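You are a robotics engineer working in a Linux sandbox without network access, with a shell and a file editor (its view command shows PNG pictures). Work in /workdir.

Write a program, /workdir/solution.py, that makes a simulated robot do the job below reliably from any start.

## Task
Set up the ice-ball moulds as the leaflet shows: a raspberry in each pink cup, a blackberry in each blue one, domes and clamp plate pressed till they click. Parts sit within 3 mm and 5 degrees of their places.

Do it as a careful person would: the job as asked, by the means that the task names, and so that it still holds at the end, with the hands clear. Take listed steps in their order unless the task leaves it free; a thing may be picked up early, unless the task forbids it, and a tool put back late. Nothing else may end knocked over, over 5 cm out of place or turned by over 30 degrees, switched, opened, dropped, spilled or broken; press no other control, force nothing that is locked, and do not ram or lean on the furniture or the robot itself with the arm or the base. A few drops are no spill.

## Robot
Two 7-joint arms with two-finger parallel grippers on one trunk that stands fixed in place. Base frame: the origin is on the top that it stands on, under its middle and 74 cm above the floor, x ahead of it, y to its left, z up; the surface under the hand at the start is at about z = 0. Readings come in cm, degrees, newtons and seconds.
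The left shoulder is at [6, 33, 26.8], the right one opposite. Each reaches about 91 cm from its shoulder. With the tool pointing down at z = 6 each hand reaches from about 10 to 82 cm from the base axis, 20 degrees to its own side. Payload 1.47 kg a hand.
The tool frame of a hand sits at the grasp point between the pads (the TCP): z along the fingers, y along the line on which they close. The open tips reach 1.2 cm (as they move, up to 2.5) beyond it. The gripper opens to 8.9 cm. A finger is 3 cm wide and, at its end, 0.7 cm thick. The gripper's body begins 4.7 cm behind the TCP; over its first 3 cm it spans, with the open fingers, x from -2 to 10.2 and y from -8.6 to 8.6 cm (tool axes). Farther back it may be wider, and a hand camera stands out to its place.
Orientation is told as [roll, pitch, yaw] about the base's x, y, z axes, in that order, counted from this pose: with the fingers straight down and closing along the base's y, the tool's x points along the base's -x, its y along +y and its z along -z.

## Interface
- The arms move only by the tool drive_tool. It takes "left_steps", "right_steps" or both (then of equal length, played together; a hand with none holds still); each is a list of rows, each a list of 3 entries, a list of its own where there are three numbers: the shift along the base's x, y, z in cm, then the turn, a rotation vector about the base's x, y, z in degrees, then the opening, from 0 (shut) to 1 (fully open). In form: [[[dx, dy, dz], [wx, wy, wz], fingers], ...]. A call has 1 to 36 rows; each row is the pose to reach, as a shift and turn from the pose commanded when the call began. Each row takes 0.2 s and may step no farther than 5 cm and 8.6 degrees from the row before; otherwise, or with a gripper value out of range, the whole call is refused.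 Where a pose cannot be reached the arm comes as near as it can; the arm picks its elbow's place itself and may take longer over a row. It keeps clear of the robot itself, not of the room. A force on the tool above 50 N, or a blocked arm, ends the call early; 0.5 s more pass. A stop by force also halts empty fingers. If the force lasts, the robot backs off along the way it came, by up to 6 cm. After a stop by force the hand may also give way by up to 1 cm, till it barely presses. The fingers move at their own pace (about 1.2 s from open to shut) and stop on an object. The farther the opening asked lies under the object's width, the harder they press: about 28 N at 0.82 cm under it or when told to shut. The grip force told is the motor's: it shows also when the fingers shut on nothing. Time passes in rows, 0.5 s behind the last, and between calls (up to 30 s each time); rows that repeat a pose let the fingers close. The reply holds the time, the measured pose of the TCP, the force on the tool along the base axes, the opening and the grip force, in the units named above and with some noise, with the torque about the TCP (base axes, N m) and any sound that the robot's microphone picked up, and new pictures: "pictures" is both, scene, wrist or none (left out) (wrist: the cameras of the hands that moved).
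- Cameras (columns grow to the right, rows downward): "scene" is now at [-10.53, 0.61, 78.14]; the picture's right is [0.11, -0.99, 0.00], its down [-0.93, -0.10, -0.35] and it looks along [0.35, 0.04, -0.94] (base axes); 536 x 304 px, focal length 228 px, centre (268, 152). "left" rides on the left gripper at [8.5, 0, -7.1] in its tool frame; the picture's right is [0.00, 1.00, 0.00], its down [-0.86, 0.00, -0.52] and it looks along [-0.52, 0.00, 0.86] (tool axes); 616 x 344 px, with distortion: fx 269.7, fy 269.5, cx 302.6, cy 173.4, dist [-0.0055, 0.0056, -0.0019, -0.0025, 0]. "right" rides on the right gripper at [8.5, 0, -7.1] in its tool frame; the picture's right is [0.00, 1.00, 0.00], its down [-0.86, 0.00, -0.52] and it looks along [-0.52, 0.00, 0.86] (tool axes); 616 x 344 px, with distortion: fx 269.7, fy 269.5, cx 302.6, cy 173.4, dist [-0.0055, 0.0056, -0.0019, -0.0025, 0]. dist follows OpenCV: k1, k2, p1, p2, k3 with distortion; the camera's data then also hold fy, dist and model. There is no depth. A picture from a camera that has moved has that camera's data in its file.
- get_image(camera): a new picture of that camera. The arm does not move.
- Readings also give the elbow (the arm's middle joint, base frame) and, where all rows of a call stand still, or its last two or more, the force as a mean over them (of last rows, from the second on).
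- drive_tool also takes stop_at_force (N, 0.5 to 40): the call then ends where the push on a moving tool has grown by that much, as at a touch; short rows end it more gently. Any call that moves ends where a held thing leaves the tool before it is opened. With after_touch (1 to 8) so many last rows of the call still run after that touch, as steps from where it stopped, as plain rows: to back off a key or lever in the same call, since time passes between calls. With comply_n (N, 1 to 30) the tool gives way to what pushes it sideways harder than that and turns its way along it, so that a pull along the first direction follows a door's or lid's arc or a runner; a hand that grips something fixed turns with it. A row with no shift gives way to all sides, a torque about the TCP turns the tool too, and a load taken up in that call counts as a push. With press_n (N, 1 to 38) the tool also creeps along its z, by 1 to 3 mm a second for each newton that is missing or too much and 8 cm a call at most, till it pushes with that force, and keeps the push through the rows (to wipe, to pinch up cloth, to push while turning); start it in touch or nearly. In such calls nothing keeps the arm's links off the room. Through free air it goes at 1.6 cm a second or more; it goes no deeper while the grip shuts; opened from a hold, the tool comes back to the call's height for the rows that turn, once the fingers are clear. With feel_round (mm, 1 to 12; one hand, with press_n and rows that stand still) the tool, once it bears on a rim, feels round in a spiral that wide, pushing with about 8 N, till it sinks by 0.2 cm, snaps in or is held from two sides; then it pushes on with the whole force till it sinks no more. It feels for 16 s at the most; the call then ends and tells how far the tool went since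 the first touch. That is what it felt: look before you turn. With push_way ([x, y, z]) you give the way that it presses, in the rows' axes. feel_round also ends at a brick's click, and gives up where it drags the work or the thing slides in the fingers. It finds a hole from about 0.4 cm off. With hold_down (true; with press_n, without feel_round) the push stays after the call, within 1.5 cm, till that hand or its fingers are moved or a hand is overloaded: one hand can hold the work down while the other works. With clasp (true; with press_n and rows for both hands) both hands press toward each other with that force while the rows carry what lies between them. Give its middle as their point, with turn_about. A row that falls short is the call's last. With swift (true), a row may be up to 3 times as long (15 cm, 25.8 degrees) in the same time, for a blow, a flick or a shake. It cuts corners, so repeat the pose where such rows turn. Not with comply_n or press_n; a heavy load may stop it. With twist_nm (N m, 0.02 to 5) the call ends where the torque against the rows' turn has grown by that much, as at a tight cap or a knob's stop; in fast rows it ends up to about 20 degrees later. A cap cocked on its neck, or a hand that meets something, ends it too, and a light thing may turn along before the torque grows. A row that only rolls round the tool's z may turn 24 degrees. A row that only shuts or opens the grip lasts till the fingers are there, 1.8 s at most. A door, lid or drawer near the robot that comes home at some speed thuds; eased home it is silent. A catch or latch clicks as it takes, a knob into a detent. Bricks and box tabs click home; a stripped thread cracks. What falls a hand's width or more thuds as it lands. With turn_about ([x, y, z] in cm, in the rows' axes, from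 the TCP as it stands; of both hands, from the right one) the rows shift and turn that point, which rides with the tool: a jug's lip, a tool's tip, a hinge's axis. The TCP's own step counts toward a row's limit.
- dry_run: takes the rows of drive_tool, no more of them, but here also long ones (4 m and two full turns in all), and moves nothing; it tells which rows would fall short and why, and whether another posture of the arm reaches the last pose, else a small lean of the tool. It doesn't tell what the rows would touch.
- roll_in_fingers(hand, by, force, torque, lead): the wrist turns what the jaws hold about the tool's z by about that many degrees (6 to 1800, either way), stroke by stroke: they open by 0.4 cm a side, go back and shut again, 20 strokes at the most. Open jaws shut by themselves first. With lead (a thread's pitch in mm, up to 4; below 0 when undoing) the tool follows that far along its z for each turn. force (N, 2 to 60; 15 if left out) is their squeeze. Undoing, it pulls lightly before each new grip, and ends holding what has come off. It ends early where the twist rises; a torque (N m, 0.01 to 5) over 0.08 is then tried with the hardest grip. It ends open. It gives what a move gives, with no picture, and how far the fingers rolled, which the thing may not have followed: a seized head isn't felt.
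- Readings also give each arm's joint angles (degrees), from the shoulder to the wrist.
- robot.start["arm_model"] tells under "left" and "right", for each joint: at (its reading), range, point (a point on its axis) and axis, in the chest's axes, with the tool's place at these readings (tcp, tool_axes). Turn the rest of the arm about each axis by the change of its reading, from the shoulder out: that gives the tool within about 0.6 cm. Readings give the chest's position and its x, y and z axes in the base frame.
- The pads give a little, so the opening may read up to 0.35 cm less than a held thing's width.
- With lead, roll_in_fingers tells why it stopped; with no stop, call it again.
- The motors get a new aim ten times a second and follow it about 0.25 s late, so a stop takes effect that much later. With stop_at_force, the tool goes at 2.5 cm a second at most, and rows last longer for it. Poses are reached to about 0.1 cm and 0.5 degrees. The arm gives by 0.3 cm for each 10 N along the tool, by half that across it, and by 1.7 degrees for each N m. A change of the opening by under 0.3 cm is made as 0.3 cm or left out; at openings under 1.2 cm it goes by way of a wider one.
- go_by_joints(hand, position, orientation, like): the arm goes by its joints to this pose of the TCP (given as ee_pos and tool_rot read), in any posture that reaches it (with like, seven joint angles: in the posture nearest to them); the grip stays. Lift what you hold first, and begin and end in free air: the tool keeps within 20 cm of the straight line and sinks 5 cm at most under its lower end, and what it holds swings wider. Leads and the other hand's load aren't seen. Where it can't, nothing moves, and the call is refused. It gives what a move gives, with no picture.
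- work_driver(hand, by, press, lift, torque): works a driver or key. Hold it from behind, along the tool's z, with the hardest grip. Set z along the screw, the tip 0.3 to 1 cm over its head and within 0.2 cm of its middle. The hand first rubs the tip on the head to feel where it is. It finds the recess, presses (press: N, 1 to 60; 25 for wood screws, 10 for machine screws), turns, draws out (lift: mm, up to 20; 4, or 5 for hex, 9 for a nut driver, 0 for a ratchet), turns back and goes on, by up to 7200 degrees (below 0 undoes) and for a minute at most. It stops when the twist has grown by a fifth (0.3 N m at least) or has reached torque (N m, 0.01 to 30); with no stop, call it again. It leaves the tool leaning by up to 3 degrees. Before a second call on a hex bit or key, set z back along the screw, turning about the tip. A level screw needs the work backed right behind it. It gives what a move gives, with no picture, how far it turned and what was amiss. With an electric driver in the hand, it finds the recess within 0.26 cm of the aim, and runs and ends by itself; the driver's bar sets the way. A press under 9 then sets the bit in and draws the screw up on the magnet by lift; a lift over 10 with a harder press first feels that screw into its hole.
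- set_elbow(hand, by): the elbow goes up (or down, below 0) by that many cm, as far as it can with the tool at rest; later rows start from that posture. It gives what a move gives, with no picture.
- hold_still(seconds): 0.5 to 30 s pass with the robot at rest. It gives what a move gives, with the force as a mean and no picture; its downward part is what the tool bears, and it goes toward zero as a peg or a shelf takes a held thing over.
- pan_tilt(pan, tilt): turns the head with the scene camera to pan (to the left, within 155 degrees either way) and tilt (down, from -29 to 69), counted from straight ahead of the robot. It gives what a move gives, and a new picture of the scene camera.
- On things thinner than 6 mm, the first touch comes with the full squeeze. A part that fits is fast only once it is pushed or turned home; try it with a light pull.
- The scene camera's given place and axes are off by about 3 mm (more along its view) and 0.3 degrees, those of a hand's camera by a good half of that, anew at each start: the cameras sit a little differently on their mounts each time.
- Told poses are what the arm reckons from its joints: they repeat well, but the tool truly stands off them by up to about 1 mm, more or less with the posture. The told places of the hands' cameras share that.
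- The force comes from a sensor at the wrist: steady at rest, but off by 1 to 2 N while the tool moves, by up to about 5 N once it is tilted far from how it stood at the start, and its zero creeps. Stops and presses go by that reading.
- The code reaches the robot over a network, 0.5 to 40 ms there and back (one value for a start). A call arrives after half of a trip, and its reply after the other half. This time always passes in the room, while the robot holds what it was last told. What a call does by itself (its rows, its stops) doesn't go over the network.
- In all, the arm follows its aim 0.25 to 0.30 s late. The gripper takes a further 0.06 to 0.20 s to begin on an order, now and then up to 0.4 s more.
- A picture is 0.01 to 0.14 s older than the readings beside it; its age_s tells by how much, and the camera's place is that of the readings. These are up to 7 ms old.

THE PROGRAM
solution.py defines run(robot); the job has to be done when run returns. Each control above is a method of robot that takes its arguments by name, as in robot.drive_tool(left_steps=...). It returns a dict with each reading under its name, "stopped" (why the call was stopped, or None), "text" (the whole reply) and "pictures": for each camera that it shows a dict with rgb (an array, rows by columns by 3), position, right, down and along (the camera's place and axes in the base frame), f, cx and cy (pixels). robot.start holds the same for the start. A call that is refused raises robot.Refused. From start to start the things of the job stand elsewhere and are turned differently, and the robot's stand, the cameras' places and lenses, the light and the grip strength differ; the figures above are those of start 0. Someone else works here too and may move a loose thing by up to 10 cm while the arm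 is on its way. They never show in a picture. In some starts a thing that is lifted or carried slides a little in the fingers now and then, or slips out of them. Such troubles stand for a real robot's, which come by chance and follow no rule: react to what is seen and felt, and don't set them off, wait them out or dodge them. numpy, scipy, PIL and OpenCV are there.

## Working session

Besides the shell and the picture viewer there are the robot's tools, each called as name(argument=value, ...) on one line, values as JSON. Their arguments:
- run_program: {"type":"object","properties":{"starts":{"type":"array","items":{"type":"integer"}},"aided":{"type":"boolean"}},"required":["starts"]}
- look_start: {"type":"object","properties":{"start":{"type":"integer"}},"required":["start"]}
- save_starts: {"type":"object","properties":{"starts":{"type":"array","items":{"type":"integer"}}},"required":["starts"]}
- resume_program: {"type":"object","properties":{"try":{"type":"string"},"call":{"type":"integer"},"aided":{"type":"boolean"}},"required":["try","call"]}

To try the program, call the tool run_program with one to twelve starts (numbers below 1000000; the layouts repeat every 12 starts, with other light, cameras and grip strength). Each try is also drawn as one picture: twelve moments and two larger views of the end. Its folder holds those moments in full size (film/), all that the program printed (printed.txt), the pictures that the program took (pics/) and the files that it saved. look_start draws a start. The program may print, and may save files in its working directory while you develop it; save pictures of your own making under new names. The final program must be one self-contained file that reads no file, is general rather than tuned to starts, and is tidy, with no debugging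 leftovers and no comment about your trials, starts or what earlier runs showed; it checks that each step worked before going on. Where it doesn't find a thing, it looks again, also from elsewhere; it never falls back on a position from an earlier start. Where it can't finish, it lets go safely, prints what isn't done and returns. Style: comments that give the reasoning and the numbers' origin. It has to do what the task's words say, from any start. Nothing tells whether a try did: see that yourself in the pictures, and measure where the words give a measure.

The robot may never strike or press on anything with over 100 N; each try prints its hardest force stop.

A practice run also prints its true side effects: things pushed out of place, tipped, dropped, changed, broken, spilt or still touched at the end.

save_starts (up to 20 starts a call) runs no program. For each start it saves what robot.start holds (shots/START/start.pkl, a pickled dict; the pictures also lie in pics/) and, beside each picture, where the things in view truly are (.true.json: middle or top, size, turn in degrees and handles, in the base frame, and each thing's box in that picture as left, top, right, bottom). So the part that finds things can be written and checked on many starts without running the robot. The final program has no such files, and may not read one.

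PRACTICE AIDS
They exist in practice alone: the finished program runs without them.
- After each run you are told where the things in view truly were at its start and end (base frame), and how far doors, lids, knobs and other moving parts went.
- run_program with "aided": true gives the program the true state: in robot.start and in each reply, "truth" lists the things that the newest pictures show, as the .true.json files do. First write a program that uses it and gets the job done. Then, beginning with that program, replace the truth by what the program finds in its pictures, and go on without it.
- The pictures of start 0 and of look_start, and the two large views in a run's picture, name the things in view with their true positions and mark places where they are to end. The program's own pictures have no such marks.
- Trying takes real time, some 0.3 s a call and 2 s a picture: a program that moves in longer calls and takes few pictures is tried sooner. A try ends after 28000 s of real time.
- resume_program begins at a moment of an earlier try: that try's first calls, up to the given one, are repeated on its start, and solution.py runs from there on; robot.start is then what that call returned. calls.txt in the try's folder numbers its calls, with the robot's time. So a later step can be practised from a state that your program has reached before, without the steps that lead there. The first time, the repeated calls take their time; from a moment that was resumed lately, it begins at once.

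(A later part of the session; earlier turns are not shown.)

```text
   #590 REFUSED go_by_joints it found no way there; nothing moved
  #590 route 3
   #591 go_by  [48.23, -13.98, 17.7] F [-0.3, 0.0, -0.8] w 2.76 posture off [ 6.  1. -6.  0. -2.  0.  1.]
  #591 route 3
   #592 REFUSED go_by_joints it found no way there; nothing moved
  #592 route 3
   #593 REFUSED go_by_joints it found no way there; nothing moved
  #593 route 3
   #595 go_by  [41.44, 1.39, 21.21] F [-0.3, -0.3, -0.9] w 2.76 posture off [-4. -1.  5.  0. -2. -1.  1.]
  #595 route 3
     #599 fit clamp plate 0.35 s20 d[-0.43 -0.11  0.  ] err [-0.46 -0.06 -0.  ] yaw 3.4
     #599 inhand true-believed (tool) [ 0.06  0.01 -0.  ] tilt 0
     #599 fit tray 0.80 s13 d[ 0.07 -0.07  0.  ] err [-0.14 -0.19  0.05] yaw 0.3
     #602 fit clamp plate 0.36 s20 d[-0.45 -0.11  0.  ] err [-0.51 -0.11  0.01] yaw 3.8
     #602 inhand true-believed (tool) [ 0.04 -0.05  0.01] tilt 0
     #602 fit tray 0.79 s13 d[-0.01  0.02  0.  ] err [-0.15 -0.17  0.05] yaw 0.2
   #604 drive  [34.99, -18.12, 11.17] F [-0.6, -0.1, 0.9] w 2.76 stopped=stopped in row 3 (right hand): touch; the 
     #606 fit clamp plate 0.31 s20 d[-0.52 -0.07  0.  ] err [-0.55 -0.07  0.04] yaw 4.3
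     #606 inhand true-believed (tool) [ 0.02 -0.02  0.04] tilt 0
     #606 fit tray 0.78 s13 d[0.02 0.   0.  ] err [-0.13 -0.17  0.05] yaw 0.2
   #608 drive  [34.98, -18.09, 11.17] F [-0.6, 0.1, 0.6] w 2.76 stopped=stopped in row 3 (right hand): touch; the 
     #610 fit clamp plate 0.33 s20 d[-0.54 -0.09  0.  ] err [-0.52 -0.11  0.05] yaw 4.4
     #610 inhand true-believed (tool) [-0.03 -0.    0.05] tilt 0
     #610 fit tray 0.75 s13 d[ 0.   -0.01  0.  ] err [-0.12 -0.18  0.05] yaw 0.1
   #612 drive  [34.91, -18.15, 11.16] F [-0.4, 0.4, 0.4] w 2.76 stopped=stopped in row 3 (right hand): touch; the 
clamp plate: the clamp plate does not go down into its place
Stopped: the clamp plate could not be put in its place
END calls 613 t=922 cpu 67

start 5: the program ran to its end; ended at 665 s after 424 calls; force stops 0; side effects: none; picture: runs/021_start5/film.png
truly, at the start (base frame, cm): white mould tray middle [29.7, -16.6, 3.5], turned -45.0 degrees; pink mould cup middle [14.8, -25.2, 1.8], turned 5.0 degrees; large raspberry middle [7.1, 14.1, 1.6], turned -44.0 degrees; pink mould cup middle [2.6, -12.0, 1.8], turned -49.0 degrees; large raspberry middle [10.8, 10.4, 1.6], turned 6.0 degrees; blue mould cup middle [12.0, -6.5, 1.8], turned 52.0 degrees; large blackberry middle [14.5, 14.1, 1.6], turned 56.0 degrees; blue mould cup middle [23.8, -2.9, 1.8], turned -52.0 degrees; large blackberry middle [10.8, 17.8, 1.6], turned 106.0 degrees; frosted dome middle [35.7, -31.9, 2.3], turned -115.0 degrees; frosted dome middle [48.1, -32.3, 2.3], turned 147.0 degrees; frosted dome middle [53.5, -25.4, 2.3], turned 34.0 degrees; teal clamp plate middle [52.7, -54.7, 1.7], turned -80.0 degrees; leaflet middle [52.5, 5.0, 13.3], turned -36.0 degrees
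truly, at the end (base frame, cm): white mould tray middle [29.3, -16.2, 3.5], turned -44.0 degrees; pink mould cup middle [23.2, -16.2, 2.2], turned 36.0 degrees; large raspberry middle [23.2, -15.9, 2.2], turned 169.0 degrees; pink mould cup middle [35.3, -16.2, 2.2], turned 27.0 degrees; large raspberry middle [35.7, -16.1, 2.2], turned 77.0 degrees; blue mould cup middle [29.3, -22.3, 2.2], turned 53.0 degrees; large blackberry middle [28.9, -10.0, 2.2], turned -18.0 degrees; blue mould cup middle [29.1, -10.2, 2.2], turned -36.0 degrees; large blackberry middle [29.4, -22.5, 2.2], turned -130.0 degrees; frosted dome middle [23.2, -16.2, 5.6], turned -159.0 degrees; frosted dome middle [29.3, -22.3, 5.6], turned -180.0 degrees; frosted dome middle [35.3, -16.2, 5.6], turned 178.0 degrees; frosted dome middle [29.1, -10.2, 5.6], turned 63.0 degrees; teal clamp plate middle [29.3, -16.2, 7.7], turned -44.0 degrees
[-0.12  0.01 -0.07] tilt 0
     #384 fit dome 0.79 s16 d[-0.09 -0.04  0.  ] err [-0.09 -0.1  -0.01]
     #384 inhand true-believed (tool) [-0.04 -0.01 -0.03] tilt 0
     #384 fit tray 0.90 s10 d[-0.05 -0.11  0.  ] err [-0.16 -0.06  0.05] yaw -0.0
     #387 fit dome 0.72 s16 d[-0.02 -0.02  0.  ] err [-0.04 -0.1  -0.03]
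     #387 inhand true-believed (tool) [-0.05 -0.04 -0.06] tilt 0
     #387 fit tray 0.75 s12 d[0.04 0.04 0.  ] err [-0.12 -0.02  0.05] yaw -0.1
   #389 drive  [29.21, -21.65, 9.19] F [1.1, -0.7, 1.7] w 2.11 stopped=stopped in row 4 (left hand): touch; the c
   #390 drive 10 [29.22, -21.69, 9.16] F [0.5, 1.4, 9.4] w 2.11
   #391 drive 16 [29.26, -21.75, 9.07] F [-0.8, 4.0, 15.3] w 2.11 heard=snap
     #395 fit tray 0.86 s10 d[-0.03 -0.06  0.  ] err [-0.14 -0.08  0.05] yaw -0.1
#395 t=615 === clamp plate [0. 0. 6.]
  #395 choose right [ 52.7 -54.6   0. ] score 0.80 cost 0.3 tilt 0 [-25.  15.  -0. 115.   0.  49. -36.] err [0.   0.11 0.  ] yaw 1.2
  #395 route 4
   #399 go_by  [-6.28, 66.58, 38.96] F [0.8, -0.5, 0.0] w 8.88 posture off [ 5. -0. -4.  0. -1. -0.  2.]
     #402 fit tray 0.64 s5 d[-0.15 -0.08  0.  ] err [-0.3  -0.16  0.05] yaw -0.2
     #402 fit clamp plate 0.86 s13 d[0.19 0.13 0.  ] err [-0.25 -0.04  0.  ] yaw 0.5
     #405 fit clamp plate 0.55 s20 d[-0.04 -0.11  0.  ] err [-0.29 -0.16 -0.  ] yaw 0.5
     #406 closed ask 1.89 2.81 23.8
     #407 fit clamp plate 0.65 s20 d[ 0.05 -0.13  0.  ] err [-0.25 -0.16  0.  ] yaw 0.5
     #407 inhand true-believed (tool) [0.31 0.02 0.  ] tilt 0
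     #410 fit clamp plate 0.56 s20 d[ 0.05 -0.03  0.  ] err [-0.18 -0.22  0.1 ] yaw -0.0
     #410 inhand true-believed (tool) [0.3  0.03 0.1 ] tilt 0
     #410 fit tray 0.72 s13 d[-0.17 -0.07  0.  ] err [-0.31 -0.15  0.05] yaw -0.1
     #413 fit clamp plate 0.54 s20 d[ 0.02 -0.03  0.  ] err [-0.15 -0.21  0.07] yaw -0.2
     #413 inhand true-believed (tool) [ 0.25 -0.    0.07] tilt 0
     #413 fit tray 0.67 s13 d[ 0.01 -0.01  0.  ] err [-0.3  -0.16  0.05] yaw -0.1
   #415 drive  [29.14, -16.33, 9.35] F [1.3, -0.3, 0.3] w 2.81 stopped=stopped in row 6 (right hand): touch; the 
   #416 drive 10 [29.18, -16.33, 9.34] F [-0.5, -1.4, 9.0] w 2.81
   #417 drive 16 [29.19, -16.32, 9.33] F [-1.1, -2.7, 13.1] w 2.81
   #418 drive 22 [29.23, -16.23, 9.1] F [-2.9, -4.2, 18.9] w 2.81
   #419 drive 28 [29.23, -16.27, 8.91] F [-5.2, -4.5, 27.8] w 2.81 heard=snap
     #423 fit tray 0.52 s13 d[-0.02 -0.01  0.  ] err [-0.22 -0.17  0.05] yaw 0.1
END calls 424 t=665 cpu 43

start 6: the program ran to its end; ended at 666 s after 425 calls; force stops 0; side effects: none; picture: runs/021_start6/film.png
truly, at the start (base frame, cm): white mould tray middle [35.3, 14.4, 3.5], turned -39.0 degrees; pink mould cup middle [24.0, 31.7, 1.8], turned 105.0 degrees; large raspberry middle [53.6, 55.0, 1.6], turned -155.0 degrees; pink mould cup middle [54.3, 32.0, 1.8], turned -63.0 degrees; large raspberry middle [48.9, 52.7, 1.6], turned -105.0 degrees; blue mould cup middle [47.4, 25.3, 1.8], turned 67.0 degrees; large blackberry middle [51.1, 48.0, 1.6], turned -55.0 degrees; blue mould cup middle [31.7, 38.6, 1.8], turned -74.0 degrees; large blackberry middle [55.8, 50.3, 1.6], turned -5.0 degrees; frosted dome middle [14.5, -4.8, 2.3], turned 53.0 degrees; frosted dome middle [12.6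, 22.4, 2.3], turned 156.0 degrees; frosted dome middle [1.5, 13.8, 2.3], turned -21.0 degrees; frosted dome middle [21.6, 2.4, 2.3], turned 110.0 degrees; teal clamp plate middle [5.4, -13.7, 1.7], turned -54.0 degrees; leaflet middle [60.9, 4.8, 13.3], turned -124.0 degrees; square berry dish middle [52.4, 51.5, 0.5], turned -155.0 degrees
truly, at the end (base frame, cm): white mould tray middle [35.2, 13.1, 3.5], turned -37.0 degrees; pink mould cup middle [34.4, 19.1, 2.2], turned -143.0 degrees; pink mould cup middle [36.1, 7.0, 2.2], turned -114.0 degrees; large raspberry middle [36.2, 7.0, 2.3], turned 152.0 degrees; blue mould cup middle [41.2, 13.9, 2.2], turned 61.0 degrees; large blackberry middle [41.3, 13.9, 2.2], turned -110.0 degrees; blue mould cup middle [29.3, 12.1, 2.2], turned -6.0 degrees; frosted dome middle [41.2, 13.9, 5.6], turned 107.0 degrees; frosted dome middle [29.3, 12.1, 5.6], turned 28.0 degrees; frosted dome middle [34.4, 19.1, 5.6], turned -43.0 degrees; frosted dome middle [36.1, 7.0, 5.6], turned 148.0 degrees; teal clamp plate middle [35.2, 13.1, 7.7], turned -37.0 degrees
l) [-0.16  0.07  0.04] tilt 0
   #381 go_by  [35.2, 14.01, 26.1] F [0.4, 0.3, -0.2] w 2.16 posture off [-6. -0.  7. -0. -1.  0.  1.]
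     #383 fit dome 0.53 s18 d[-0.2  -0.21  0.  ] err [-0.35 -0.22 -0.  ]
     #383 inhand true-believed (tool) [-0.13  0.07  0.04] tilt 0
     #383 fit tray 0.69 s11 d[ 0.08 -0.13  0.  ] err [ 0.08 -0.33  0.05] yaw 0.2
     #386 fit dome 0.60 s18 d[-0.01 -0.18  0.  ] err [-0.09 -0.14 -0.06]
     #386 inhand true-believed (tool) [-0.1  -0.01 -0.03] tilt 0
     #386 fit tray 0.65 s12 d[-0.02  0.02  0.  ] err [ 0.06 -0.31  0.05] yaw 0.1
   #388 drive  [28.91, 12.12, 9.12] F [-0.6, 1.8, 0.8] w 2.16 stopped=stopped in row 4 (right hand): touch; the 
   #389 drive 10 [28.97, 12.2, 9.06] F [-1.6, 0.6, 8.9] w 2.16
   #390 drive 16 [28.96, 12.28, 8.95] F [-3.0, -2.7, 17.1] w 2.16 heard=snap
     #394 fit tray 0.69 s11 d[ 0.02 -0.01  0.  ] err [ 0.08 -0.32  0.05] yaw 0.2
#394 t=614 === clamp plate [0. 0. 6.]
  #394 choose left [  6.4 -13.9   0. ] score 0.73 cost 0.7 tilt 0 [ 89.   8.   0. 126.  -0.  47.  33.] err [ 1.03 -0.22  0.  ] yaw -2.2
  #394 route 3
   #401 go_by  [6.33, -13.9, 12.5] F [0.2, -0.2, -0.6] w 4.96 posture off [-5.  0.  5. -0. -1.  0.  1.]
     #402 fit clamp plate 0.91 s12 d[ 0.15 -0.13  0.  ] err [ 0.08 -0.05  0.  ] yaw -0.2
     #405 fit clamp plate 0.55 s20 d[0.04 0.05 0.  ] err [0.12 0.   0.  ] yaw -0.2
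     #406 closed ask 1.89 2.8 24.0
     #407 fit clamp plate 0.57 s20 d[0.03 0.04 0.  ] err [ 0.1 -0.   0. ] yaw -0.2
     #407 inhand true-believed (tool) [-0.07  0.03  0.  ] tilt 0
     #410 fit clamp plate 0.63 s20 d[-0.01  0.04  0.  ] err [ 0.08 -0.03 -0.04] yaw 0.4
     #410 inhand true-believed (tool) [-0.12  0.   -0.04] tilt 0
     #410 fit tray 0.82 s13 d[-0.08  0.22  0.  ] err [-0.   -0.1   0.05] yaw 0.2
     #413 fit clamp plate 0.62 s20 d[-0.01  0.03  0.  ] err [ 0.04 -0.07  0.  ] yaw 0.3
     #413 inhand true-believed (tool) [-0.11 -0.06  0.  ] tilt 0
     #413 fit tray 0.79 s13 d[0.01 0.   0.  ] err [ 0.01 -0.1   0.05] yaw 0.2
   #415 drive  [35.27, 12.91, 9.32] F [0.2, 1.0, 0.3] w 2.8 stopped=stopped in row 6 (left hand): touch; the c
   #416 drive 10 [35.33, 12.92, 9.29] F [-1.5, 1.5, 8.3] w 2.8
   #417 drive 16 [35.35, 12.89, 9.28] F [-4.3, 5.0, 15.7] w 2.8
   #418 drive 22 [35.36, 12.89, 9.25] F [-4.9, 4.9, 20.8] w 2.8
   #419 drive 28 [35.36, 12.91, 9.01] F [-6.2, 5.5, 26.6] w 2.8 heard=snap
     #423 fit tray 0.44 s13 d[0.01 0.01 0.  ] err [ 0.02 -0.09  0.05] yaw 0.1
END calls 425 t=666 cpu 38

start 7: the program ran to its end; ended at 323 s after 228 calls; force stops 0; side effects: im cup1 is still touched; picture: runs/021_start7/film.png
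truly, at the start (base frame, cm): white mould tray middle [29.0, -7.6, 3.5], turned 79.0 degrees; pink mould cup middle [18.8, 36.1, 1.8], turned -120.0 degrees; large raspberry middle [24.0, 24.1, 1.6], turned -90.0 degrees; pink mould cup middle [11.2, -11.0, 1.8], turned -77.0 degrees; large raspberry middle [24.0, 18.9, 1.6], turned -40.0 degrees; blue mould cup middle [49.3, 8.8, 1.8], turned -68.0 degrees; large blackberry middle [29.2, 18.9, 1.6], turned 10.0 degrees; blue mould cup middle [3.4, 20.4, 1.8], turned -121.0 degrees; large blackberry middle [29.2, 24.1, 1.6], turned 60.0 degrees; frosted dome middle [25.7, -24.6, 2.3], turned 120.0 degrees; frosted dome middle [35.6, -23.8, 2.3], turned 171.0 degrees; frosted dome middle [36.2, -51.8, 2.3], turned -36.0 degrees; leaflet middle [59.1, -24.1, 13.3], turned -69.0 degrees; square berry dish middle [26.6, 21.5, 0.5], turned -90.0 degrees
truly, at the end (base frame, cm): white mould tray middle [25.2, -2.9, 3.5], turned 82.0 degrees; pink mould cup middle [21.3, 2.0, 11.2], turned 172.0 degrees; large raspberry middle [24.0, 24.1, 1.6], turned -90.0 degrees; pink mould cup middle [28.8, -7.7, 2.2], turned -55.0 degrees; large raspberry middle [24.0, 18.9, 1.6], turned -40.0 degrees; blue mould cup middle [29.9, 0.7, 2.2], turned -16.0 degrees; large blackberry middle [29.2, 18.9, 1.6], turned 10.0 degrees; blue mould cup middle [3.4, 20.4, 1.8], turned -121.0 degrees; large blackberry middle [29.2, 24.1, 1.6], turned 60.0 degrees; frosted dome middle [25.7, -24.6, 2.3], turned 120.0 degrees; frosted dome middle [15.9, -39.5, 2.3], turned 133.0 degrees; frosted dome middle [35.6, -23.8, 2.3], turned 171.0 degrees; frosted dome middle [36.2, -51.8, 2.3], turned -36.0 degrees; teal clamp plate middle [17.5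, -56.3, 1.7], turned 130.0 degrees; square berry dish middle [26.6, 21.5, 0.5], turned -90.0 degrees
 0.04 0.  ] err [ 0.16 -0.07  0.05] yaw 0.6
     #201 fit pink cup 0.56 s20 d[ 0.03 -0.33  0.  ] err [ 0.11 -0.06 -0.03] TILT 4
     #201 inhand true-believed (tool) [-0.28 -0.03 -0.03] tilt 4
     #201 fit tray 0.49 s15 d[-0.17  0.02  0.  ] err [-0.01 -0.05  0.05] yaw 1.9
   #203 drive  [21.59, 1.73, 4.86] F [0.8, 0.3, 0.6] w 5.8 stopped=stopped in row 4 (left hand): touch; the c
     #205 fit pink cup 0.46 s20 d[ 0.04 -0.31  0.  ] err [ 0.05 -0.06 -0.  ] TILT 4
     #205 inhand true-believed (tool) [-0.25  0.04 -0.  ] tilt 4
     #205 fit tray 0.60 s15 d[0.16 0.03 0.  ] err [ 0.16 -0.02  0.05] yaw 0.5
   #207 drive  [21.83, 1.83, 4.79] F [-1.0, 0.3, 0.4] w 5.8 stopped=stopped in row 4 (left hand): touch; the c
     #209 fit pink cup 0.55 s20 d[ 0.03 -0.34  0.  ] err [ 0.02 -0.06 -0.03] TILT 4
     #209 inhand true-believed (tool) [-0.27  0.05 -0.03] tilt 4
     #209 fit tray 0.53 s15 d[-0.02 -0.01  0.  ] err [ 0.14 -0.04  0.05] yaw 0.4
   #211 drive  [21.73, 1.83, 4.74] F [-0.4, 0.8, 0.1] w 5.8 stopped=stopped in row 4 (left hand): touch; the c
pink cup: the pink cup does not go down into its place
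     #214 fit pink cup 0.58 s20 d[-0.3 -0.   0. ] err [-0.07 -0.09 -0.08] TILT 5
     #214 inhand true-believed (tool) [-0.24 -0.05 -0.08] tilt 5
     #214 fit tray 0.76 s13 d[-0.17 -0.1   0.  ] err [-0.03 -0.13  0.05] yaw 0.5
     #217 fit pink cup 0.51 s20 d[-0.32 -0.04  0.  ] err [-0.13 -0.16 -0.1 ] TILT 5
     #217 inhand true-believed (tool) [-0.2  -0.09 -0.1 ] tilt 5
     #217 fit tray 0.66 s19 d[-0.01 -0.01  0.  ] err [-0.04 -0.14  0.05] yaw 0.6
   #219 drive  [21.45, 1.93, 4.76] F [0.1, 0.1, -0.1] w 5.8 stopped=stopped in row 4 (left hand): touch; the c
     #221 fit pink cup 0.48 s20 d[-0.28 -0.06  0.  ] err [-0.08 -0.13 -0.  ] TILT 5
     #221 inhand true-believed (tool) [-0.21 -0.04 -0.  ] tilt 5
     #221 fit tray 0.62 s19 d[0.04 0.   0.  ] err [-0.01 -0.14  0.05] yaw -0.5
   #223 drive  [21.54, 1.82, 4.7] F [-0.4, 0.1, -0.5] w 5.8 stopped=stopped in row 4 (left hand): touch; the c
     #225 fit pink cup 0.52 s20 d[-0.29 -0.04  0.  ] err [-0.1  -0.14 -0.02] TILT 5
     #225 inhand true-believed (tool) [-0.2  -0.06 -0.02] tilt 5
     #225 fit tray 0.68 s19 d[-0.02 -0.02  0.  ] err [-0.03 -0.17  0.05] yaw -0.3
   #227 drive  [21.58, 1.91, 4.4] F [-0.2, 0.0, 0.0] w 5.8 stopped=stopped in row 5 (left hand): touch; the c
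pink cup: the pink cup does not go down into its place
Stopped: the pink cup could not be put in its place
END calls 228 t=323 cpu 18

start 8: the program ran to its end; ended at 585 s after 407 calls; force stops 0; side effects: none; picture: runs/021_start8/film.png
truly, at the start (base frame, cm): white mould tray middle [37.2, 15.3, 3.5], turned -49.0 degrees; pink mould cup middle [31.1, 54.4, 1.8], turned 160.0 degrees; large raspberry middle [55.2, 49.6, 1.6], turned -135.0 degrees; pink mould cup middle [28.9, 33.7, 1.8], turned 108.0 degrees; large raspberry middle [51.5, 45.9, 1.6], turned -85.0 degrees; blue mould cup middle [62.0, 36.4, 1.8], turned -100.0 degrees; large blackberry middle [55.2, 42.2, 1.6], turned -35.0 degrees; blue mould cup middle [43.7, 34.7, 1.8], turned 10.0 degrees; large blackberry middle [58.9, 45.9, 1.6], turned 15.0 degrees; frosted dome middle [17.5, 5.8, 2.3], turned -114.0 degrees; frosted dome middle [11.2, 15.4, 2.3], turned 59.0 degrees; frosted dome middle [25.5, -3.6, 2.3], turned -30.0 degrees; frosted dome middle [23.3, 26.2, 2.3], turned 146.0 degrees; teal clamp plate middle [10.3, -15.0, 1.7], turned -79.0 degrees; leaflet middle [54.5, 0.4, 13.3], turned -132.0 degrees; square berry dish middle [55.2, 45.9, 0.5], turned -135.0 degrees
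truly, at the end (base frame, cm): white mould tray middle [37.2, 15.3, 3.5], turned -49.0 degrees; pink mould cup middle [36.7, 9.4, 2.2], turned 49.0 degrees; pink mould cup middle [37.7, 21.4, 2.2], turned -167.0 degrees; large raspberry middle [36.9, 9.5, 2.2], turned 113.0 degrees; blue mould cup middle [31.2, 15.7, 2.2], turned 61.0 degrees; blue mould cup middle [43.2, 14.9, 2.2], turned 23.0 degrees; large blackberry middle [43.2, 14.9, 2.3], turned 18.0 degrees; frosted dome middle [43.2, 14.9, 5.6], turned -73.0 degrees; frosted dome middle [37.7, 21.4, 5.6], turned 160.0 degrees; frosted dome middle [36.7, 9.4, 5.6], turned 10.0 degrees; frosted dome middle [31.2, 15.7, 5.6], turned 173.0 degrees; teal clamp plate middle [37.2, 15.3, 7.7], turned -50.0 degrees
, -0.1, 0.7] w 2.79 stopped=stopped in row 5 (left hand): touch; the c
     #376 fit clamp plate 0.38 s21 d[0.02 0.07 0.  ] err [-0.01  0.08 -0.05] yaw 0.0 TILT 5
     #376 inhand true-believed (tool) [ 0.03 -0.02 -0.05] tilt 5
     #376 fit tray 0.77 s13 d[-0.03  0.    0.  ] err [-0.04  0.08  0.05] yaw -1.0
   #378 drive  [37.16, 15.45, 10.71] F [0.3, -0.4, -1.4] w 2.79 stopped=stopped in row 4 (left hand): touch; the c
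     #380 fit clamp plate 0.36 s21 d[0.02 0.08 0.  ] err [-0.    0.08 -0.05] yaw 0.7 TILT 6
     #380 inhand true-believed (tool) [ 0.01 -0.01 -0.05] tilt 6
     #380 fit tray 0.76 s13 d[ 0.   -0.01  0.  ] err [-0.03  0.07  0.05] yaw -1.0
   #382 drive  [37.12, 15.41, 10.67] F [0.5, -0.1, -1.4] w 2.79 stopped=stopped in row 4 (left hand): touch; the c
clamp plate: the clamp plate does not go down into its place
     #385 fit clamp plate 0.34 s21 d[0.03 0.09 0.  ] err [0.11 0.06 0.02] yaw 0.2 TILT 6
     #385 inhand true-believed (tool) [-0.08  0.04  0.02] tilt 6
     #385 fit tray 0.78 s13 d[0.07 0.   0.  ] err [0.03 0.08 0.05] yaw -1.0
     #388 fit clamp plate 0.40 s21 d[0.04 0.09 0.  ] err [0.09 0.02 0.  ] yaw -0.4 TILT 5
     #388 inhand true-believed (tool) [-0.08 -0.01  0.  ] tilt 5
     #388 fit tray 0.71 s13 d[ 0.01 -0.01  0.  ] err [0.05 0.06 0.05] yaw -0.9
   #390 drive  [37.19, 15.41, 10.75] F [0.3, -0.1, 0.5] w 2.79 stopped=stopped in row 4 (left hand): touch; the c
     #392 fit clamp plate 0.41 s21 d[-0.17 -0.1   0.  ] err [-0.11 -0.16  0.  ] yaw -0.2 TILT 5
     #392 inhand true-believed (tool) [-0.09  0.01  0.  ] tilt 5
     #392 fit tray 0.67 s13 d[-0.01 -0.01  0.  ] err [0.04 0.05 0.05] yaw -0.8
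   #394 drive  [37.23, 15.4, 10.73] F [0.3, -0.5, -0.5] w 2.79 stopped=stopped in row 4 (left hand): touch; the c
     #396 fit clamp plate 0.39 s21 d[-0.15 -0.1   0.  ] err [-0.15 -0.12  0.03] yaw -0.8 TILT 6
     #396 inhand true-believed (tool) [-0.02 -0.02  0.03] tilt 6
     #396 fit tray 0.71 s13 d[-0.02  0.    0.  ] err [0.02 0.05 0.05] yaw -0.8
   #398 drive  [37.24, 15.37, 9.29] F [0.3, -0.7, 0.0] w 2.79 stopped=stopped in row 6 (left hand): touch; the c
   #399 drive 10 [37.28, 15.35, 9.27] F [-2.5, -0.5, 9.4] w 2.79
   #400 drive 16 [37.29, 15.31, 9.25] F [-5.2, 0.7, 15.3] w 2.79
   #401 drive 22 [37.31, 15.3, 9.14] F [-6.8, 0.6, 21.5] w 2.79
   #402 drive 28 [37.25, 15.3, 9.01] F [-6.6, 2.0, 26.7] w 2.79 heard=snap
     #406 fit tray 0.39 s14 d[ 0.02 -0.04  0.  ] err [0.04 0.02 0.05] yaw -0.8
END calls 407 t=585 cpu 36

start 9: the program ran to its end; ended at 919 s after 585 calls; force stops 0; side effects: none; picture: runs/021_start9/film.png
truly, at the start (base frame, cm): white mould tray middle [24.6, -9.6, 3.5], turned -52.0 degrees; pink mould cup middle [9.4, 15.5, 1.8], turned -77.0 degrees; large raspberry middle [-7.1, 12.8, 1.6], turned -45.0 degrees; pink mould cup middle [11.9, 3.0, 1.8], turned 21.0 degrees; large raspberry middle [-3.5, 9.1, 1.6], turned 5.0 degrees; blue mould cup middle [-11.4, 1.1, 1.8], turned 165.0 degrees; large blackberry middle [0.2, 12.8, 1.6], turned 55.0 degrees; blue mould cup middle [-9.5, 26.5, 1.8], turned 36.0 degrees; large blackberry middle [-3.5, 16.5, 1.6], turned 105.0 degrees; frosted dome middle [13.8, -23.1, 2.3], turned 134.0 degrees; frosted dome middle [39.5, -32.2, 2.3], turned 122.0 degrees; frosted dome middle [41.2, -48.3, 2.3], turned 105.0 degrees; frosted dome middle [33.6, -23.0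, 2.3], turned -73.0 degrees; teal clamp plate middle [64.6, -35.2, 1.7], turned 11.0 degrees; leaflet middle [52.3, 2.4, 13.3], turned -36.0 degrees
truly, at the end (base frame, cm): white mould tray middle [23.3, -12.5, 3.5], turned -46.0 degrees; pink mould cup middle [17.2, -12.4, 2.2], turned 69.0 degrees; large raspberry middle [29.4, -12.6, 2.3], turned -135.0 degrees; pink mould cup middle [29.4, -12.6, 2.2], turned -10.0 degrees; large raspberry middle [17.2, -12.4, 2.1], turned 96.0 degrees; blue mould cup middle [23.2, -18.6, 2.2], turned -110.0 degrees; large blackberry middle [23.4, -18.9, 2.2], turned -18.0 degrees; blue mould cup middle [23.3, -6.4, 2.2], turned -157.0 degrees; frosted dome middle [23.2, -18.6, 5.6], turned -140.0 degrees; frosted dome middle [23.3, -6.4, 5.6], turned 149.0 degrees; frosted dome middle [29.4, -12.6, 5.6], turned 104.0 degrees; frosted dome middle [17.2, -12.4, 5.6], turned -134.0 degrees; teal clamp plate middle [23.3, -12.5, 7.7], turned -46.0 degrees
 the commanded pose is now the
clamp plate: the clamp plate is not in the fingers
     #549 fit tray 0.95 s2 d[1.24 0.72 0.  ] err [1.13 0.52 0.05] yaw 0.2
  #549 survey done; missing [] [('clamp plate', 66.1, -34.8, 0.77, 2.1)]
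  #549 choose right [ 66.1 -34.8   0. ] score 0.77 cost 1.5 tilt 15 [  0.  53.  -1.  53.  -2.  89. -11.] err [1.76 0.16 0.  ] yaw 0.2
     #552 fit tray 0.64 s4 d[-0.41  0.4   0.  ] err [-0.52  0.2   0.05] yaw 0.3
     #552 fit clamp plate 0.91 s12 d[0.18 0.1  0.  ] err [-0.14 -0.18  0.  ] yaw -0.7
     #555 fit clamp plate 0.60 s21 d[-0.02  0.03  0.  ] err [-0.16 -0.15 -0.  ] yaw -0.7
     #556 closed ask 1.89 2.8 23.5
     #557 fit clamp plate 0.59 s21 d[ 0.01 -0.04  0.  ] err [-0.17 -0.14  0.  ] yaw -0.6
     #557 inhand true-believed (tool) [ 0.19 -0.07 -0.05] tilt 0
     #561 fit clamp plate 0.51 s21 d[-0.06 -0.32  0.  ] err [-0.19 -0.27  0.02] yaw -0.9
     #561 inhand true-believed (tool) [ 0.13 -0.06 -0.01] tilt 0
     #561 fit tray 0.77 s13 d[-0.15 -0.02  0.  ] err [-0.26 -0.21  0.05] yaw -0.1
     #564 fit clamp plate 0.58 s21 d[ 0.04 -0.17  0.  ] err [-0.11 -0.22 -0.02] yaw -0.2
     #564 inhand true-believed (tool) [ 0.06 -0.14 -0.04] tilt 0
     #564 fit tray 0.78 s14 d[-0. -0.  0.] err [-0.26 -0.21  0.05] yaw 0.0
   #566 drive  [23.41, -12.45, 10.33] F [0.2, -0.2, -0.6] w 2.8 stopped=stopped in row 6 (right hand): touch; the 
     #568 fit clamp plate 0.56 s21 d[ 0.05 -0.17  0.  ] err [-0.04 -0.14 -0.08] yaw -0.6
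     #568 inhand true-believed (tool) [ 0.07 -0.05 -0.1 ] tilt 1
     #568 fit tray 0.77 s14 d[-0.06 -0.08  0.  ] err [-0.22 -0.19  0.05] yaw -0.1
   #570 drive  [23.31, -12.59, 9.89] F [0.2, 2.5, -0.7] w 2.8 stopped=stopped in row 6 (right hand): touch; the 
     #572 fit clamp plate 0.60 s21 d[ 0.03 -0.16  0.  ] err [-0.13 -0.13 -0.03] yaw -0.2
     #572 inhand true-believed (tool) [ 0.12 -0.09 -0.06] tilt 0
     #572 fit tray 0.80 s14 d[-0.05 -0.08  0.  ] err [-0.16 -0.18  0.05] yaw -0.1
   #574 drive  [23.26, -12.62, 9.81] F [0.8, 0.9, -0.4] w 2.8 stopped=stopped in row 6 (right hand): touch; the 
   #575 drive 10 [23.33, -12.65, 9.63] F [-0.6, 0.7, 7.7] w 2.8
   #576 drive 16 [23.35, -12.61, 9.62] F [-0.8, -0.5, 12.6] w 2.8
   #577 drive 22 [23.35, -12.57, 9.61] F [-4.2, -2.4, 21.1] w 2.8
   #578 drive 28 [23.37, -12.58, 9.43] F [-4.4, -2.0, 25.3] w 2.8
   #579 drive 33 [23.35, -12.61, 9.2] F [-5.8, -2.2, 32.0] w 2.8 heard=snap
     #583 fit tray 0.29 s14 d[ 0.03 -0.14  0.  ] 
END calls 585 t=919 cpu 74

start 10: the program ran to its end; ended at 913 s after 593 calls; force stops 0; side effects: none; picture: runs/021_start10/film.png
truly, at the start (base frame, cm): white mould tray middle [32.2, -14.8, 3.5], turned 88.0 degrees; pink mould cup middle [29.0, 1.0, 1.8], turned 139.0 degrees; large raspberry middle [23.5, 27.3, 1.6], turned -89.0 degrees; pink mould cup middle [17.6, 4.9, 1.8], turned -122.0 degrees; large raspberry middle [23.6, 22.1, 1.6], turned -39.0 degrees; blue mould cup middle [43.1, 17.0, 1.8], turned -92.0 degrees; large blackberry middle [28.8, 22.3, 1.6], turned 11.0 degrees; blue mould cup middle [13.0, 16.0, 1.8], turned -164.0 degrees; large blackberry middle [28.7, 27.5, 1.6], turned 61.0 degrees; frosted dome middle [15.7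, -21.4, 2.3], turned 19.0 degrees; frosted dome middle [44.4, -31.6, 2.3], turned 3.0 degrees; frosted dome middle [26.2, -29.7, 2.3], turned -59.0 degrees; leaflet middle [62.6, -18.8, 13.3], turned -101.0 degrees; square berry dish middle [26.2, 24.8, 0.5], turned -89.0 degrees
truly, at the end (base frame, cm): white mould tray middle [32.2, -14.8, 3.5], turned 88.0 degrees; pink mould cup middle [36.2, -19.2, 2.2], turned 153.0 degrees; large raspberry middle [28.0, -10.5, 2.2], turned 109.0 degrees; pink mould cup middle [28.0, -10.5, 2.2], turned 86.0 degrees; large raspberry middle [36.2, -19.2, 2.3], turned -52.0 degrees; blue mould cup middle [36.5, -10.7, 2.2], turned -19.0 degrees; large blackberry middle [28.8, 22.3, 1.6], turned 11.0 degrees; blue mould cup middle [27.7, -18.9, 2.2], turned -176.0 degrees; large blackberry middle [36.5, -10.7, 2.3], turned 53.0 degrees; frosted dome middle [15.7, -21.4, 2.3], turned 19.0 degrees; frosted dome middle [44.4, -31.6, 2.3], turned 3.0 degrees; frosted dome middle [30.0, -41.5, 2.3], turned -103.0 degrees; frosted dome middle [26.2, -29.7, 2.3], turned -59.0 degrees; teal clamp plate middle [25.9, -56.5, 1.7], turned 74.0 degrees
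it tray 0.70 s7 d[-0.59  0.02  0.  ] err [-0.41 -0.    0.05] yaw 0.1
     #511 fit tray 0.73 s6 d[0.31 0.14 0.  ] err [-0.11  0.14  0.05] yaw 0.2
     #514 fit tray 0.92 s7 d[0.05 0.06 0.  ] err [-0.37  0.05  0.05] yaw 0.2
     #517 fit tray 0.65 s6 d[-0.07  0.08  0.  ] err [-0.44  0.13  0.05] yaw 0.1
     #522 fit tray 0.95 s3 d[ 0.12 -0.35  0.  ] err [-0.25 -0.3   0.05] yaw -1.0
   #525 go_by  [-4.64, -37.94, 28.98] F [-0.4, -0.1, 0.1] w 8.87 posture off [ 5. -0. -2.  0. -2.  0.  4.]
     #526 fit tray 1.00 s4 d[0.11 0.12 0.  ] err [-0.14 -0.18  0.05] yaw 1.0
     #534 fit tray 0.63 s7 d[-0.15  0.26  0.  ] err [-0.4  -0.04  0.05] yaw 0.0
   #536 go_by  [31.04, 22.18, 29.05] F [-0.7, 0.2, -0.3] w 8.87 posture off [-4.  0.  4. -0. -1.  0.  1.]
     #540 fit tray 0.71 s6 d[-0.06  0.08  0.  ] err [-0.46  0.04  0.05] yaw 0.0
     #544 fit tray 0.72 s5 d[ 0.09 -0.3   0.  ] err [-0.37 -0.27  0.05] yaw 0.0
  #544 survey done; missing ['raspberry'] [('dome', 15.9, -21.6, 0.77, 0.2), ('blackberry', 28.6, 22.3, 0.93, 0.2), ('dome', 29.6, -41.3, 0.87, 0.5), ('dome', 44.2, -31.4, 0.82, 0.4), ('dome', 26.1, -29.6, 0.79, 0.3), ('clamp plate', 25.6, -56.4, 0.77, 0.5)]
raspberry: no raspberry is to be seen
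     #545 fit tray 0.91 s3 d[1.03 0.39 0.  ] err [0.57 0.42 0.05] yaw 0.2
     #548 fit tray 0.92 s7 d[0.11 0.03 0.  ] err [-0.35  0.06  0.05] yaw 0.2
     #551 fit tray 0.72 s6 d[-0.02  0.15  0.  ] err [-0.37  0.21  0.05] yaw 0.4
     #554 fit tray 0.68 s7 d[-0.1  -0.05  0.  ] err [-0.46  0.02  0.05] yaw 0.1
     #557 fit tray 0.69 s5 d[0.23 0.   0.  ] err [-0.23  0.02  0.05] yaw 0.0
     #567 fit tray 0.57 s5 d[ 0.39 -0.25  0.  ] err [-0.07 -0.24  0.05] yaw 0.0
     #570 fit tray 0.14 s7 d[-1.73 -2.02  0.  ] 
     #574 fit tray 1.00 s4 d[-0.09  0.01  0.  ] err [-0.16 -0.22  0.05] yaw 0.8
     #578 fit tray 0.69 s4 d[0.24 0.2  0.  ] err [ 0.18 -0.04  0.05] yaw 0.5
     #586 fit tray 0.63 s7 d[-0.36  0.19  0.  ] err [-0.42 -0.04  0.05] yaw -0.1
     #589 fit tray 0.68 s6 d[0.   0.15 0.  ] err [-0.42  0.11  0.05] yaw 0.1
     #593 fit tray 0.71 s5 d[ 0.02 -0.36  0.  ] err [-0.4  -0.26  0.05] yaw 0.0
  #593 survey done; missing ['raspberry'] [('dome', 15.9, -21.6, 0.77, 0.2), ('blackberry', 28.6, 22.3, 0.93, 0.2), ('dome', 29.6, -41.3, 0.87, 0.5), ('dome', 44.2, -31.4, 0.82, 0.4), ('dome', 26.1, -29.6, 0.79, 0.3), ('clamp plate', 25.6, -56.4, 0.77, 0.5)]
raspberry: no raspberry is to be seen
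Stopped: the raspberry could not be put in its place
END calls 593 t=913 cpu 68

start 11: the program ran to its end; ended at 522 s after 340 calls; force stops 1, the hardest at 50 N; side effects: none; picture: runs/021_start11/film.png
truly, at the start (base frame, cm): white mould tray middle [42.5, 17.9, 3.5], turned 131.0 degrees; pink mould cup middle [36.4, 38.7, 1.8], turned -127.0 degrees; large raspberry middle [59.9, 48.6, 1.6], turned -158.0 degrees; pink mould cup middle [39.5, 62.0, 1.8], turned 30.0 degrees; large raspberry middle [55.1, 46.7, 1.6], turned -108.0 degrees; blue mould cup middle [57.5, 25.8, 1.8], turned 31.0 degrees; large blackberry middle [57.1, 41.9, 1.6], turned -58.0 degrees; blue mould cup middle [41.5, 51.1, 1.8], turned -151.0 degrees; large blackberry middle [61.9, 43.8, 1.6], turned -8.0 degrees; frosted dome middle [26.7, 23.5, 2.3], turned 54.0 degrees; frosted dome middle [15.7, 18.1, 2.3], turned -139.0 degrees; frosted dome middle [27.6, 6.5, 2.3], turned -105.0 degrees; frosted dome middle [20.8, -8.8, 2.3], turned -97.0 degrees; teal clamp plate middle [1.0, -16.5, 1.7], turned -52.0 degrees; leaflet middle [57.3, -2.4, 13.3], turned -143.0 degrees; square berry dish middle [58.5, 45.3, 0.5], turned -158.0 degrees
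truly, at the end (base frame, cm): white mould tray middle [42.6, 18.0, 3.5], turned 131.0 degrees; pink mould cup middle [43.0, 24.1, 2.2], turned -41.0 degrees; pink mould cup middle [42.0, 12.1, 2.2], turned -79.0 degrees; large raspberry middle [42.3, 12.2, 2.2], turned 141.0 degrees; blue mould cup middle [48.5, 17.6, 2.2], turned 56.0 degrees; large blackberry middle [48.6, 17.7, 2.2], turned -68.0 degrees; blue mould cup middle [36.5, 18.5, 2.2], turned 100.0 degrees; frosted dome middle [43.0, 24.1, 5.6], turned 109.0 degrees; frosted dome middle [36.5, 18.5, 5.6], turned 172.0 degrees; frosted dome middle [42.0, 12.1, 5.6], turned -79.0 degrees; frosted dome middle [48.5, 17.6, 5.6], turned -41.0 degrees; teal clamp plate middle [42.6, 18.0, 7.7], turned 40.0 degrees
07 -0.07  0.  ]
     #297 fit dome 0.73 s19 d[-0.03  0.03  0.  ] err [ 0.04 -0.04  0.  ]
     #298 closed ask 1.27 2.16 27.2
     #299 fit dome 0.79 s19 d[-0.01  0.01  0.  ] err [-0.02  0.04  0.  ]
     #299 inhand true-believed (tool) [ 0.03 -0.   -0.01] tilt 0
     #302 fit dome 0.51 s19 d[ 0.02 -0.15  0.  ] err [ 0.09 -0.14  0.02]
     #302 inhand true-believed (tool) [0.03 0.06 0.01] tilt 0
     #302 fit tray 0.69 s12 d[0.12 0.03 0.  ] err [0.14 0.08 0.05] yaw -0.3
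     #305 fit dome 0.55 s19 d[-0.07 -0.33  0.  ] err [ 0.01 -0.29 -0.02]
     #305 inhand true-believed (tool) [ 0.06  0.06 -0.04] tilt 0
     #305 fit tray 0.67 s14 d[-0.04 -0.03  0.  ] err [0.1  0.05 0.05] yaw -0.3
   #307 drive  [36.45, 18.33, 9.12] F [-0.5, 0.2, 1.0] w 2.16 stopped=stopped in row 4 (left hand): touch; the c
   #308 drive 10 [36.5, 18.29, 9.1] F [-1.8, 1.2, 9.4] w 2.16
   #309 drive 16 [36.57, 18.26, 9.08] F [-3.4, 2.3, 14.6] w 2.16
   #310 drive 22 [36.55, 18.25, 8.99] F [-4.8, 3.6, 21.5] w 2.16 heard=snap
     #314 fit tray 0.80 s12 d[0.04 0.   0.  ] err [0.14 0.06 0.05] yaw -0.3
#314 t=482 === clamp plate [0. 0. 6.]
  #314 choose left [  1.  -16.7   0. ] score 0.71 cost 1.6 tilt 0 [ 57.  17.  41. 119. -14.  49. -40.] err [ 0.   -0.15  0.  ] yaw -4.2
     #318 fit clamp plate 0.93 s13 d[-0.11 -0.1   0.  ] err [ 0.   -0.06  0.  ] yaw -0.3
     #321 fit clamp plate 0.57 s21 d[ 0.03 -0.02  0.  ] err [ 0.03 -0.09  0.  ] yaw -0.2
     #322 closed ask 1.89 2.8 24.2
     #323 fit clamp plate 0.62 s21 d[ 0.02 -0.04  0.  ] err [ 0.01 -0.16 -0.  ] yaw -0.2
     #323 inhand true-believed (tool) [-0.08  0.08 -0.  ] tilt 0
     #327 fit clamp plate 0.63 s21 d[0.11 0.03 0.  ] err [0.16 0.01 0.06] yaw -0.2
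     #327 inhand true-believed (tool) [-0.05  0.02  0.06] tilt 0
     #327 fit tray 0.80 s13 d[-0.05  0.07  0.  ] err [0.09 0.12 0.05] yaw -0.8
     #330 fit clamp plate 0.67 s21 d[0.05 0.01 0.  ] err [ 0.12  0.   -0.03] yaw 0.1
     #330 inhand true-believed (tool) [-0.06  0.05 -0.03] tilt 0
     #330 fit tray 0.75 s13 d[ 0.03 -0.03  0.  ] err [0.12 0.1  0.05] yaw -0.9
   #332 drive  [42.67, 17.98, 9.35] F [-0.8, -0.3, 1.0] w 2.8 stopped=stopped in row 6 (left hand): touch; the c
   #333 drive 10 [42.7, 17.97, 9.34] F [-4.7, -0.5, 9.6] w 2.8
   #334 drive 16 [42.72, 17.96, 9.33] F [-5.6, 0.9, 16.8] w 2.8
   #335 drive 22 [42.66, 17.94, 9.1] F [-5.1, 1.2, 16.4] w 2.8 heard=snap
     #339 fit tray 0.48 s13 d[ 0.05 -0.09  0.  ] err [0.07 0.01 0.05] yaw -0.9
END calls 340 t=522 cpu 30
```

```bash
cd /workdir
for s in 0 1 3 5 6 7 8 9 10 11; do echo "== $s"; grep -v "^ *#" runs/021_start$s/printed.txt | grep -v mount | uniq -c | cut -c1-110; grep -h "left the\|held thing\|passed its" runs/021_start$s/printed.txt | cut -c1-150; done
```

```text
== 0
      1 clamp plate: the clamp plate is not in the fingers
      2 clamp plate: the clamp plate does not go down into its place
      5 clamp plate: the clamp plate met something above its place
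      1 Stopped: the clamp plate could not be put in its place
      1 END calls 429 t=679 cpu 44
   #350 go_by  [32.52, -28.28, 12.62] F [-0.2, 0.8, 1.0] w 1.87 stopped=stopped (right hand): the held thing left the tool; the commanded pose is now 
== 1
      8 pink cup: the pink cup does not go down into its place
      1 Stopped: the pink cup could not be put in its place
      1 END calls 171 t=233 cpu 15
== 3
      1 pink cup: there is no room for the hand at the pink cup
      1 blue cup: the blue cup does not go down into its place
      4 pink cup: the pink cup does not go down into its place
      2 blue cup: the blue cup is not in the fingers
      8 clamp plate: the clamp plate does not go down into its place
      1 Stopped: the clamp plate could not be put in its place
      1 END calls 613 t=922 cpu 67
== 5
      1 blue cup: the blue cup does not go down into its place
      1 blackberry: the blackberry is not in the fingers
      1 END calls 424 t=665 cpu 43
   #264 drive  [10.74, 17.65, 3.83] F [0.3, 0.1, 0.0] w 2.33 stopped=stopped in row 4 (right hand): the held thing left the tool; the commanded pose i
== 6
      2 pink cup: the pink cup does not go down into its place
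      1 END calls 425 t=666 cpu 38
== 7
      8 pink cup: the pink cup does not go down into its place
      1 Stopped: the pink cup could not be put in its place
      1 END calls 228 t=323 cpu 18
== 8
      1 dome: the dome is not between the fingers
      1 dome: no free way was found for the left arm
      1 clamp plate: the clamp plate does not go down into its place
      1 END calls 407 t=585 cpu 36
== 9
      2 blue cup: the blue cup does not go down into its place
      1 blue cup: the tray has been moved
      4 blue cup: the blue cup does not go down into its place
      1 dome: the dome is not where it was seen
      1 clamp plate: the clamp plate is not in the fingers
      1 END calls 585 t=919 cpu 74
   #548 drive  [64.34, -35.42, 12.49] F [0.4, -0.3, 0.1] w 1.89 stopped=stopped in row 7 (right hand): the held thing left the tool; the commanded pos
== 10
      1 blackberry: the blackberry is not where it was seen
      1 raspberry: the raspberry is not in the fingers
      7 raspberry: no raspberry is to be seen
      1 Stopped: the raspberry could not be put in its place
      1 END calls 593 t=913 cpu 68
== 11
      1 END calls 340 t=522 cpu 30
   #59 drive  [48.77, 17.44, 3.83] F [-0.2, -0.5, 0.0] w 5.8 stopped=stopped in row 5 (left hand): the force on the tool passed its limit at 50 N (the
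```

```bash
cd /workdir; cat > dev/inh.py <<'E'
import re,sys
for run in sys.argv[1:]:
    print('==',run); cur=None; rows=[]
    import os
    f=f'runs/{run}/detail.txt'; f=f if os.path.exists(f) else f'runs/{run}/printed.txt'
    for l in open(f):
        if '===' in l: kind=l.split('=== ')[1].split(' [')[0]
        if 'choose' in l: tilt=re.search(r'tilt (\d+)',l)[1]
        if 'closed ask' in l: cur=[f'{kind[:5]} t{tilt}']; rows.append(cur)
        m=re.search(r'#(\d+) inhand.*\[(.*)\] tilt (\d+)',l)
        if m and cur: cur.append((int(m[1]),[float(x) for x in m[2].split()],int(m[3])))
        if ('touch' in l or 'left the' in l) and cur: cur.append('T' if 'touch' in l else 'LEFT')
    for r in rows:
        v=[x for x in r[1:] if not isinstance(x,str)]
        if r[0][:5] in('raspb','black') and all(max(map(abs,x[1]))<.3 for x in v): continue
        if any(max(map(abs,x[1]))>.2 or x[2]>1 for x in v) or 'LEFT' in r or r.count('T')>1:
            print(' ',r[0],*[x if isinstance(x,str) else f'#{x[0]}({x[1][0]:.2f},{x[1][2]:.2f},{x[2]})' for x in r[1:9]])
E
python3 dev/inh.py $(ls runs | grep ^021)
```

```text
== 021_start0
  pink  t15 #72(-0.25,-0.07,0) #76(-0.25,-0.05,0) #79(-0.26,-0.09,0) T
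  black t15 #230(0.36,-0.15,0) #235(0.31,-0.09,0) #238(0.36,-0.11,0)
  dome t0 #324(-0.29,0.00,0) #328(-0.22,-0.11,1) #331(-0.24,-0.07,0) T
  clamp t0 #348(0.20,-0.00,0) LEFT
  clamp t0 #359(0.10,-0.00,0) #363(0.08,0.18,0) #366(0.16,0.26,0) T #370(0.08,0.26,0) T #374(0.16,0.21,0) T
== 021_start1
  pink  t0 #27(-0.33,0.00,0) #30(-0.36,-0.03,0) #33(-0.38,0.02,0) T #37(-0.39,0.03,0) T #41(-0.40,0.02,0) T
== 021_start10
  pink  t0 #46(-0.16,0.00,0) #49(-0.21,0.03,0) #52(-0.13,-0.05,0) T
  blue  t15 #106(-0.26,0.07,0) #109(-0.25,0.06,0) #112(-0.11,0.02,1) T
== 021_start11
  pink  t0 #27(-0.32,0.00,0) #30(-0.35,0.01,0) #33(-0.26,-0.02,0) T #37(-0.32,0.05,0) T
  pink  t0 #71(-0.31,-0.00,0) #74(-0.20,-0.03,0) #77(-0.19,-0.00,0) T
  blue  t0 #91(-0.31,-0.00,0) #94(-0.29,-0.01,0) #97(-0.31,-0.05,0) T
  black t0 #148(-0.48,-0.05,0) #151(-0.42,0.05,0) #157(-0.41,0.06,0)
  raspb t0 #181(-0.38,-0.05,0) #184(-0.35,-0.07,0) #187(-0.34,-0.01,0)
  dome t0 #233(-0.26,0.00,0) #236(-0.23,-0.01,0) #239(-0.22,0.02,0) T
  dome t0 #255(-0.21,-0.00,0) #258(-0.18,-0.02,0) #261(-0.26,-0.05,0) T
== 021_start3
  pink  t0 #31(-0.26,-0.00,0) #34(-0.27,-0.01,0) #37(-0.31,0.05,0) T
  blue  t0 #51(-0.13,0.00,0) #54(-0.21,-0.02,0) #57(-0.18,0.00,0) T #61(-0.24,0.02,0) T #65(-0.27,0.02,0) T
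  pink  t15 #88(-0.27,0.07,0) #92(-0.24,0.07,0) #95(-0.20,0.06,0) T #99(-0.22,0.02,0) T #103(-0.19,0.06,0) T
  blue  t15 #232(-0.22,0.06,0) #236(-0.18,0.10,0) #239(-0.17,0.02,0) T
  clamp t0 #473(0.13,-0.00,0) #476(0.10,0.13,0) #479(0.14,0.14,0) T #483(0.11,0.20,0) T #487(0.17,0.12,1) T
== 021_start5
  blue  t0 #56(-0.17,0.00,0) #59(-0.27,-0.05,0) #62(-0.34,0.15,1) T #66(-0.37,0.20,0) T #70(-0.27,0.16,1) T
  black t15 #288(-0.42,0.06,0) #294(-0.28,0.14,0) #297(-0.26,0.10,0)
  clamp t0 #407(0.31,0.00,0) #410(0.30,0.10,0) #413(0.25,0.07,0) T
== 021_start6
  pink  t0 #30(-0.26,-0.00,0) #33(-0.25,-0.02,0) #36(-0.25,-0.03,0) T
  pink  t15 #82(-0.11,0.03,0) #86(-0.15,0.05,0) #89(-0.08,0.06,0) T #93(-0.10,-0.05,0) T #97(-0.06,-0.01,0) T
  blue  t15 #142(0.12,0.03,0) #146(0.07,0.05,0) #149(0.14,-0.03,0) T #153(0.03,0.04,0) T
  dome t0 #326(-0.21,0.00,0) #329(-0.19,-0.03,0) #332(-0.15,0.03,0) T
== 021_start7
  blue  t0 #63(-0.21,0.00,0) #66(-0.17,-0.01,0) #69(-0.22,-0.07,0) T
  pink  t0 #84(-0.16,-0.00,0) #98(-0.26,-0.02,0) #101(-0.22,0.04,0) T #105(-0.22,0.08,0) T #109(-0.26,-0.03,0) T
== 021_start8
  pink  t0 #29(-0.25,0.00,0) #32(-0.26,-0.02,0) #35(-0.26,0.00,0) T
  blue  t0 #49(-0.20,0.00,0) #52(-0.23,-0.01,0) #55(-0.25,0.02,0) T
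  pink  t15 #69(-0.18,0.05,0) #73(-0.21,0.06,0) #76(-0.23,0.05,0) T
  blue  t0 #90(-0.21,-0.00,0) #93(-0.19,-0.04,0) #96(-0.23,0.02,0) T
  dome t0 #243(-0.22,-0.00,0) #246(-0.12,0.01,0) #249(-0.23,0.01,0) T
  dome t0 #319(-0.17,-0.00,0) #346(-0.20,0.01,0) #349(-0.25,0.01,0) T
  clamp t0 #366(-0.05,0.00,0) #369(-0.09,-0.01,0) #372(-0.12,-0.08,0) T #376(0.03,-0.05,5) T #380(0.01,-0.05,6) T
== 021_start9
  pink  t15 #35(0.22,-0.06,0) #38(0.35,-0.11,2) #41(0.37,-0.10,2) T
  blue  t15 #58(-0.21,0.06,0) #67(-0.11,-0.05,0) #70(-0.07,-0.00,0) T #74(-0.11,-0.03,0) T #78(-0.12,-0.03,0) T
  pink  t15 #213(0.13,0.03,0) #217(0.02,0.04,0) #220(-0.05,0.28,0) T
  blue  t45 #236(-0.04,-0.04,0) #258(-0.16,0.01,4) #261(-0.14,-0.00,4) T
  dome t0 #423(-0.04,0.00,0) #426(-0.05,-0.03,0) #429(-0.14,-0.10,0) T #433(-0.13,-0.04,1) T
  clamp t0 #547(0.20,-0.00,0) LEFT
  clamp t15 #557(0.19,-0.05,0) #561(0.13,-0.01,0) #564(0.06,-0.04,0) T #568(0.07,-0.10,1) T #572(0.12,-0.06,0) T
```

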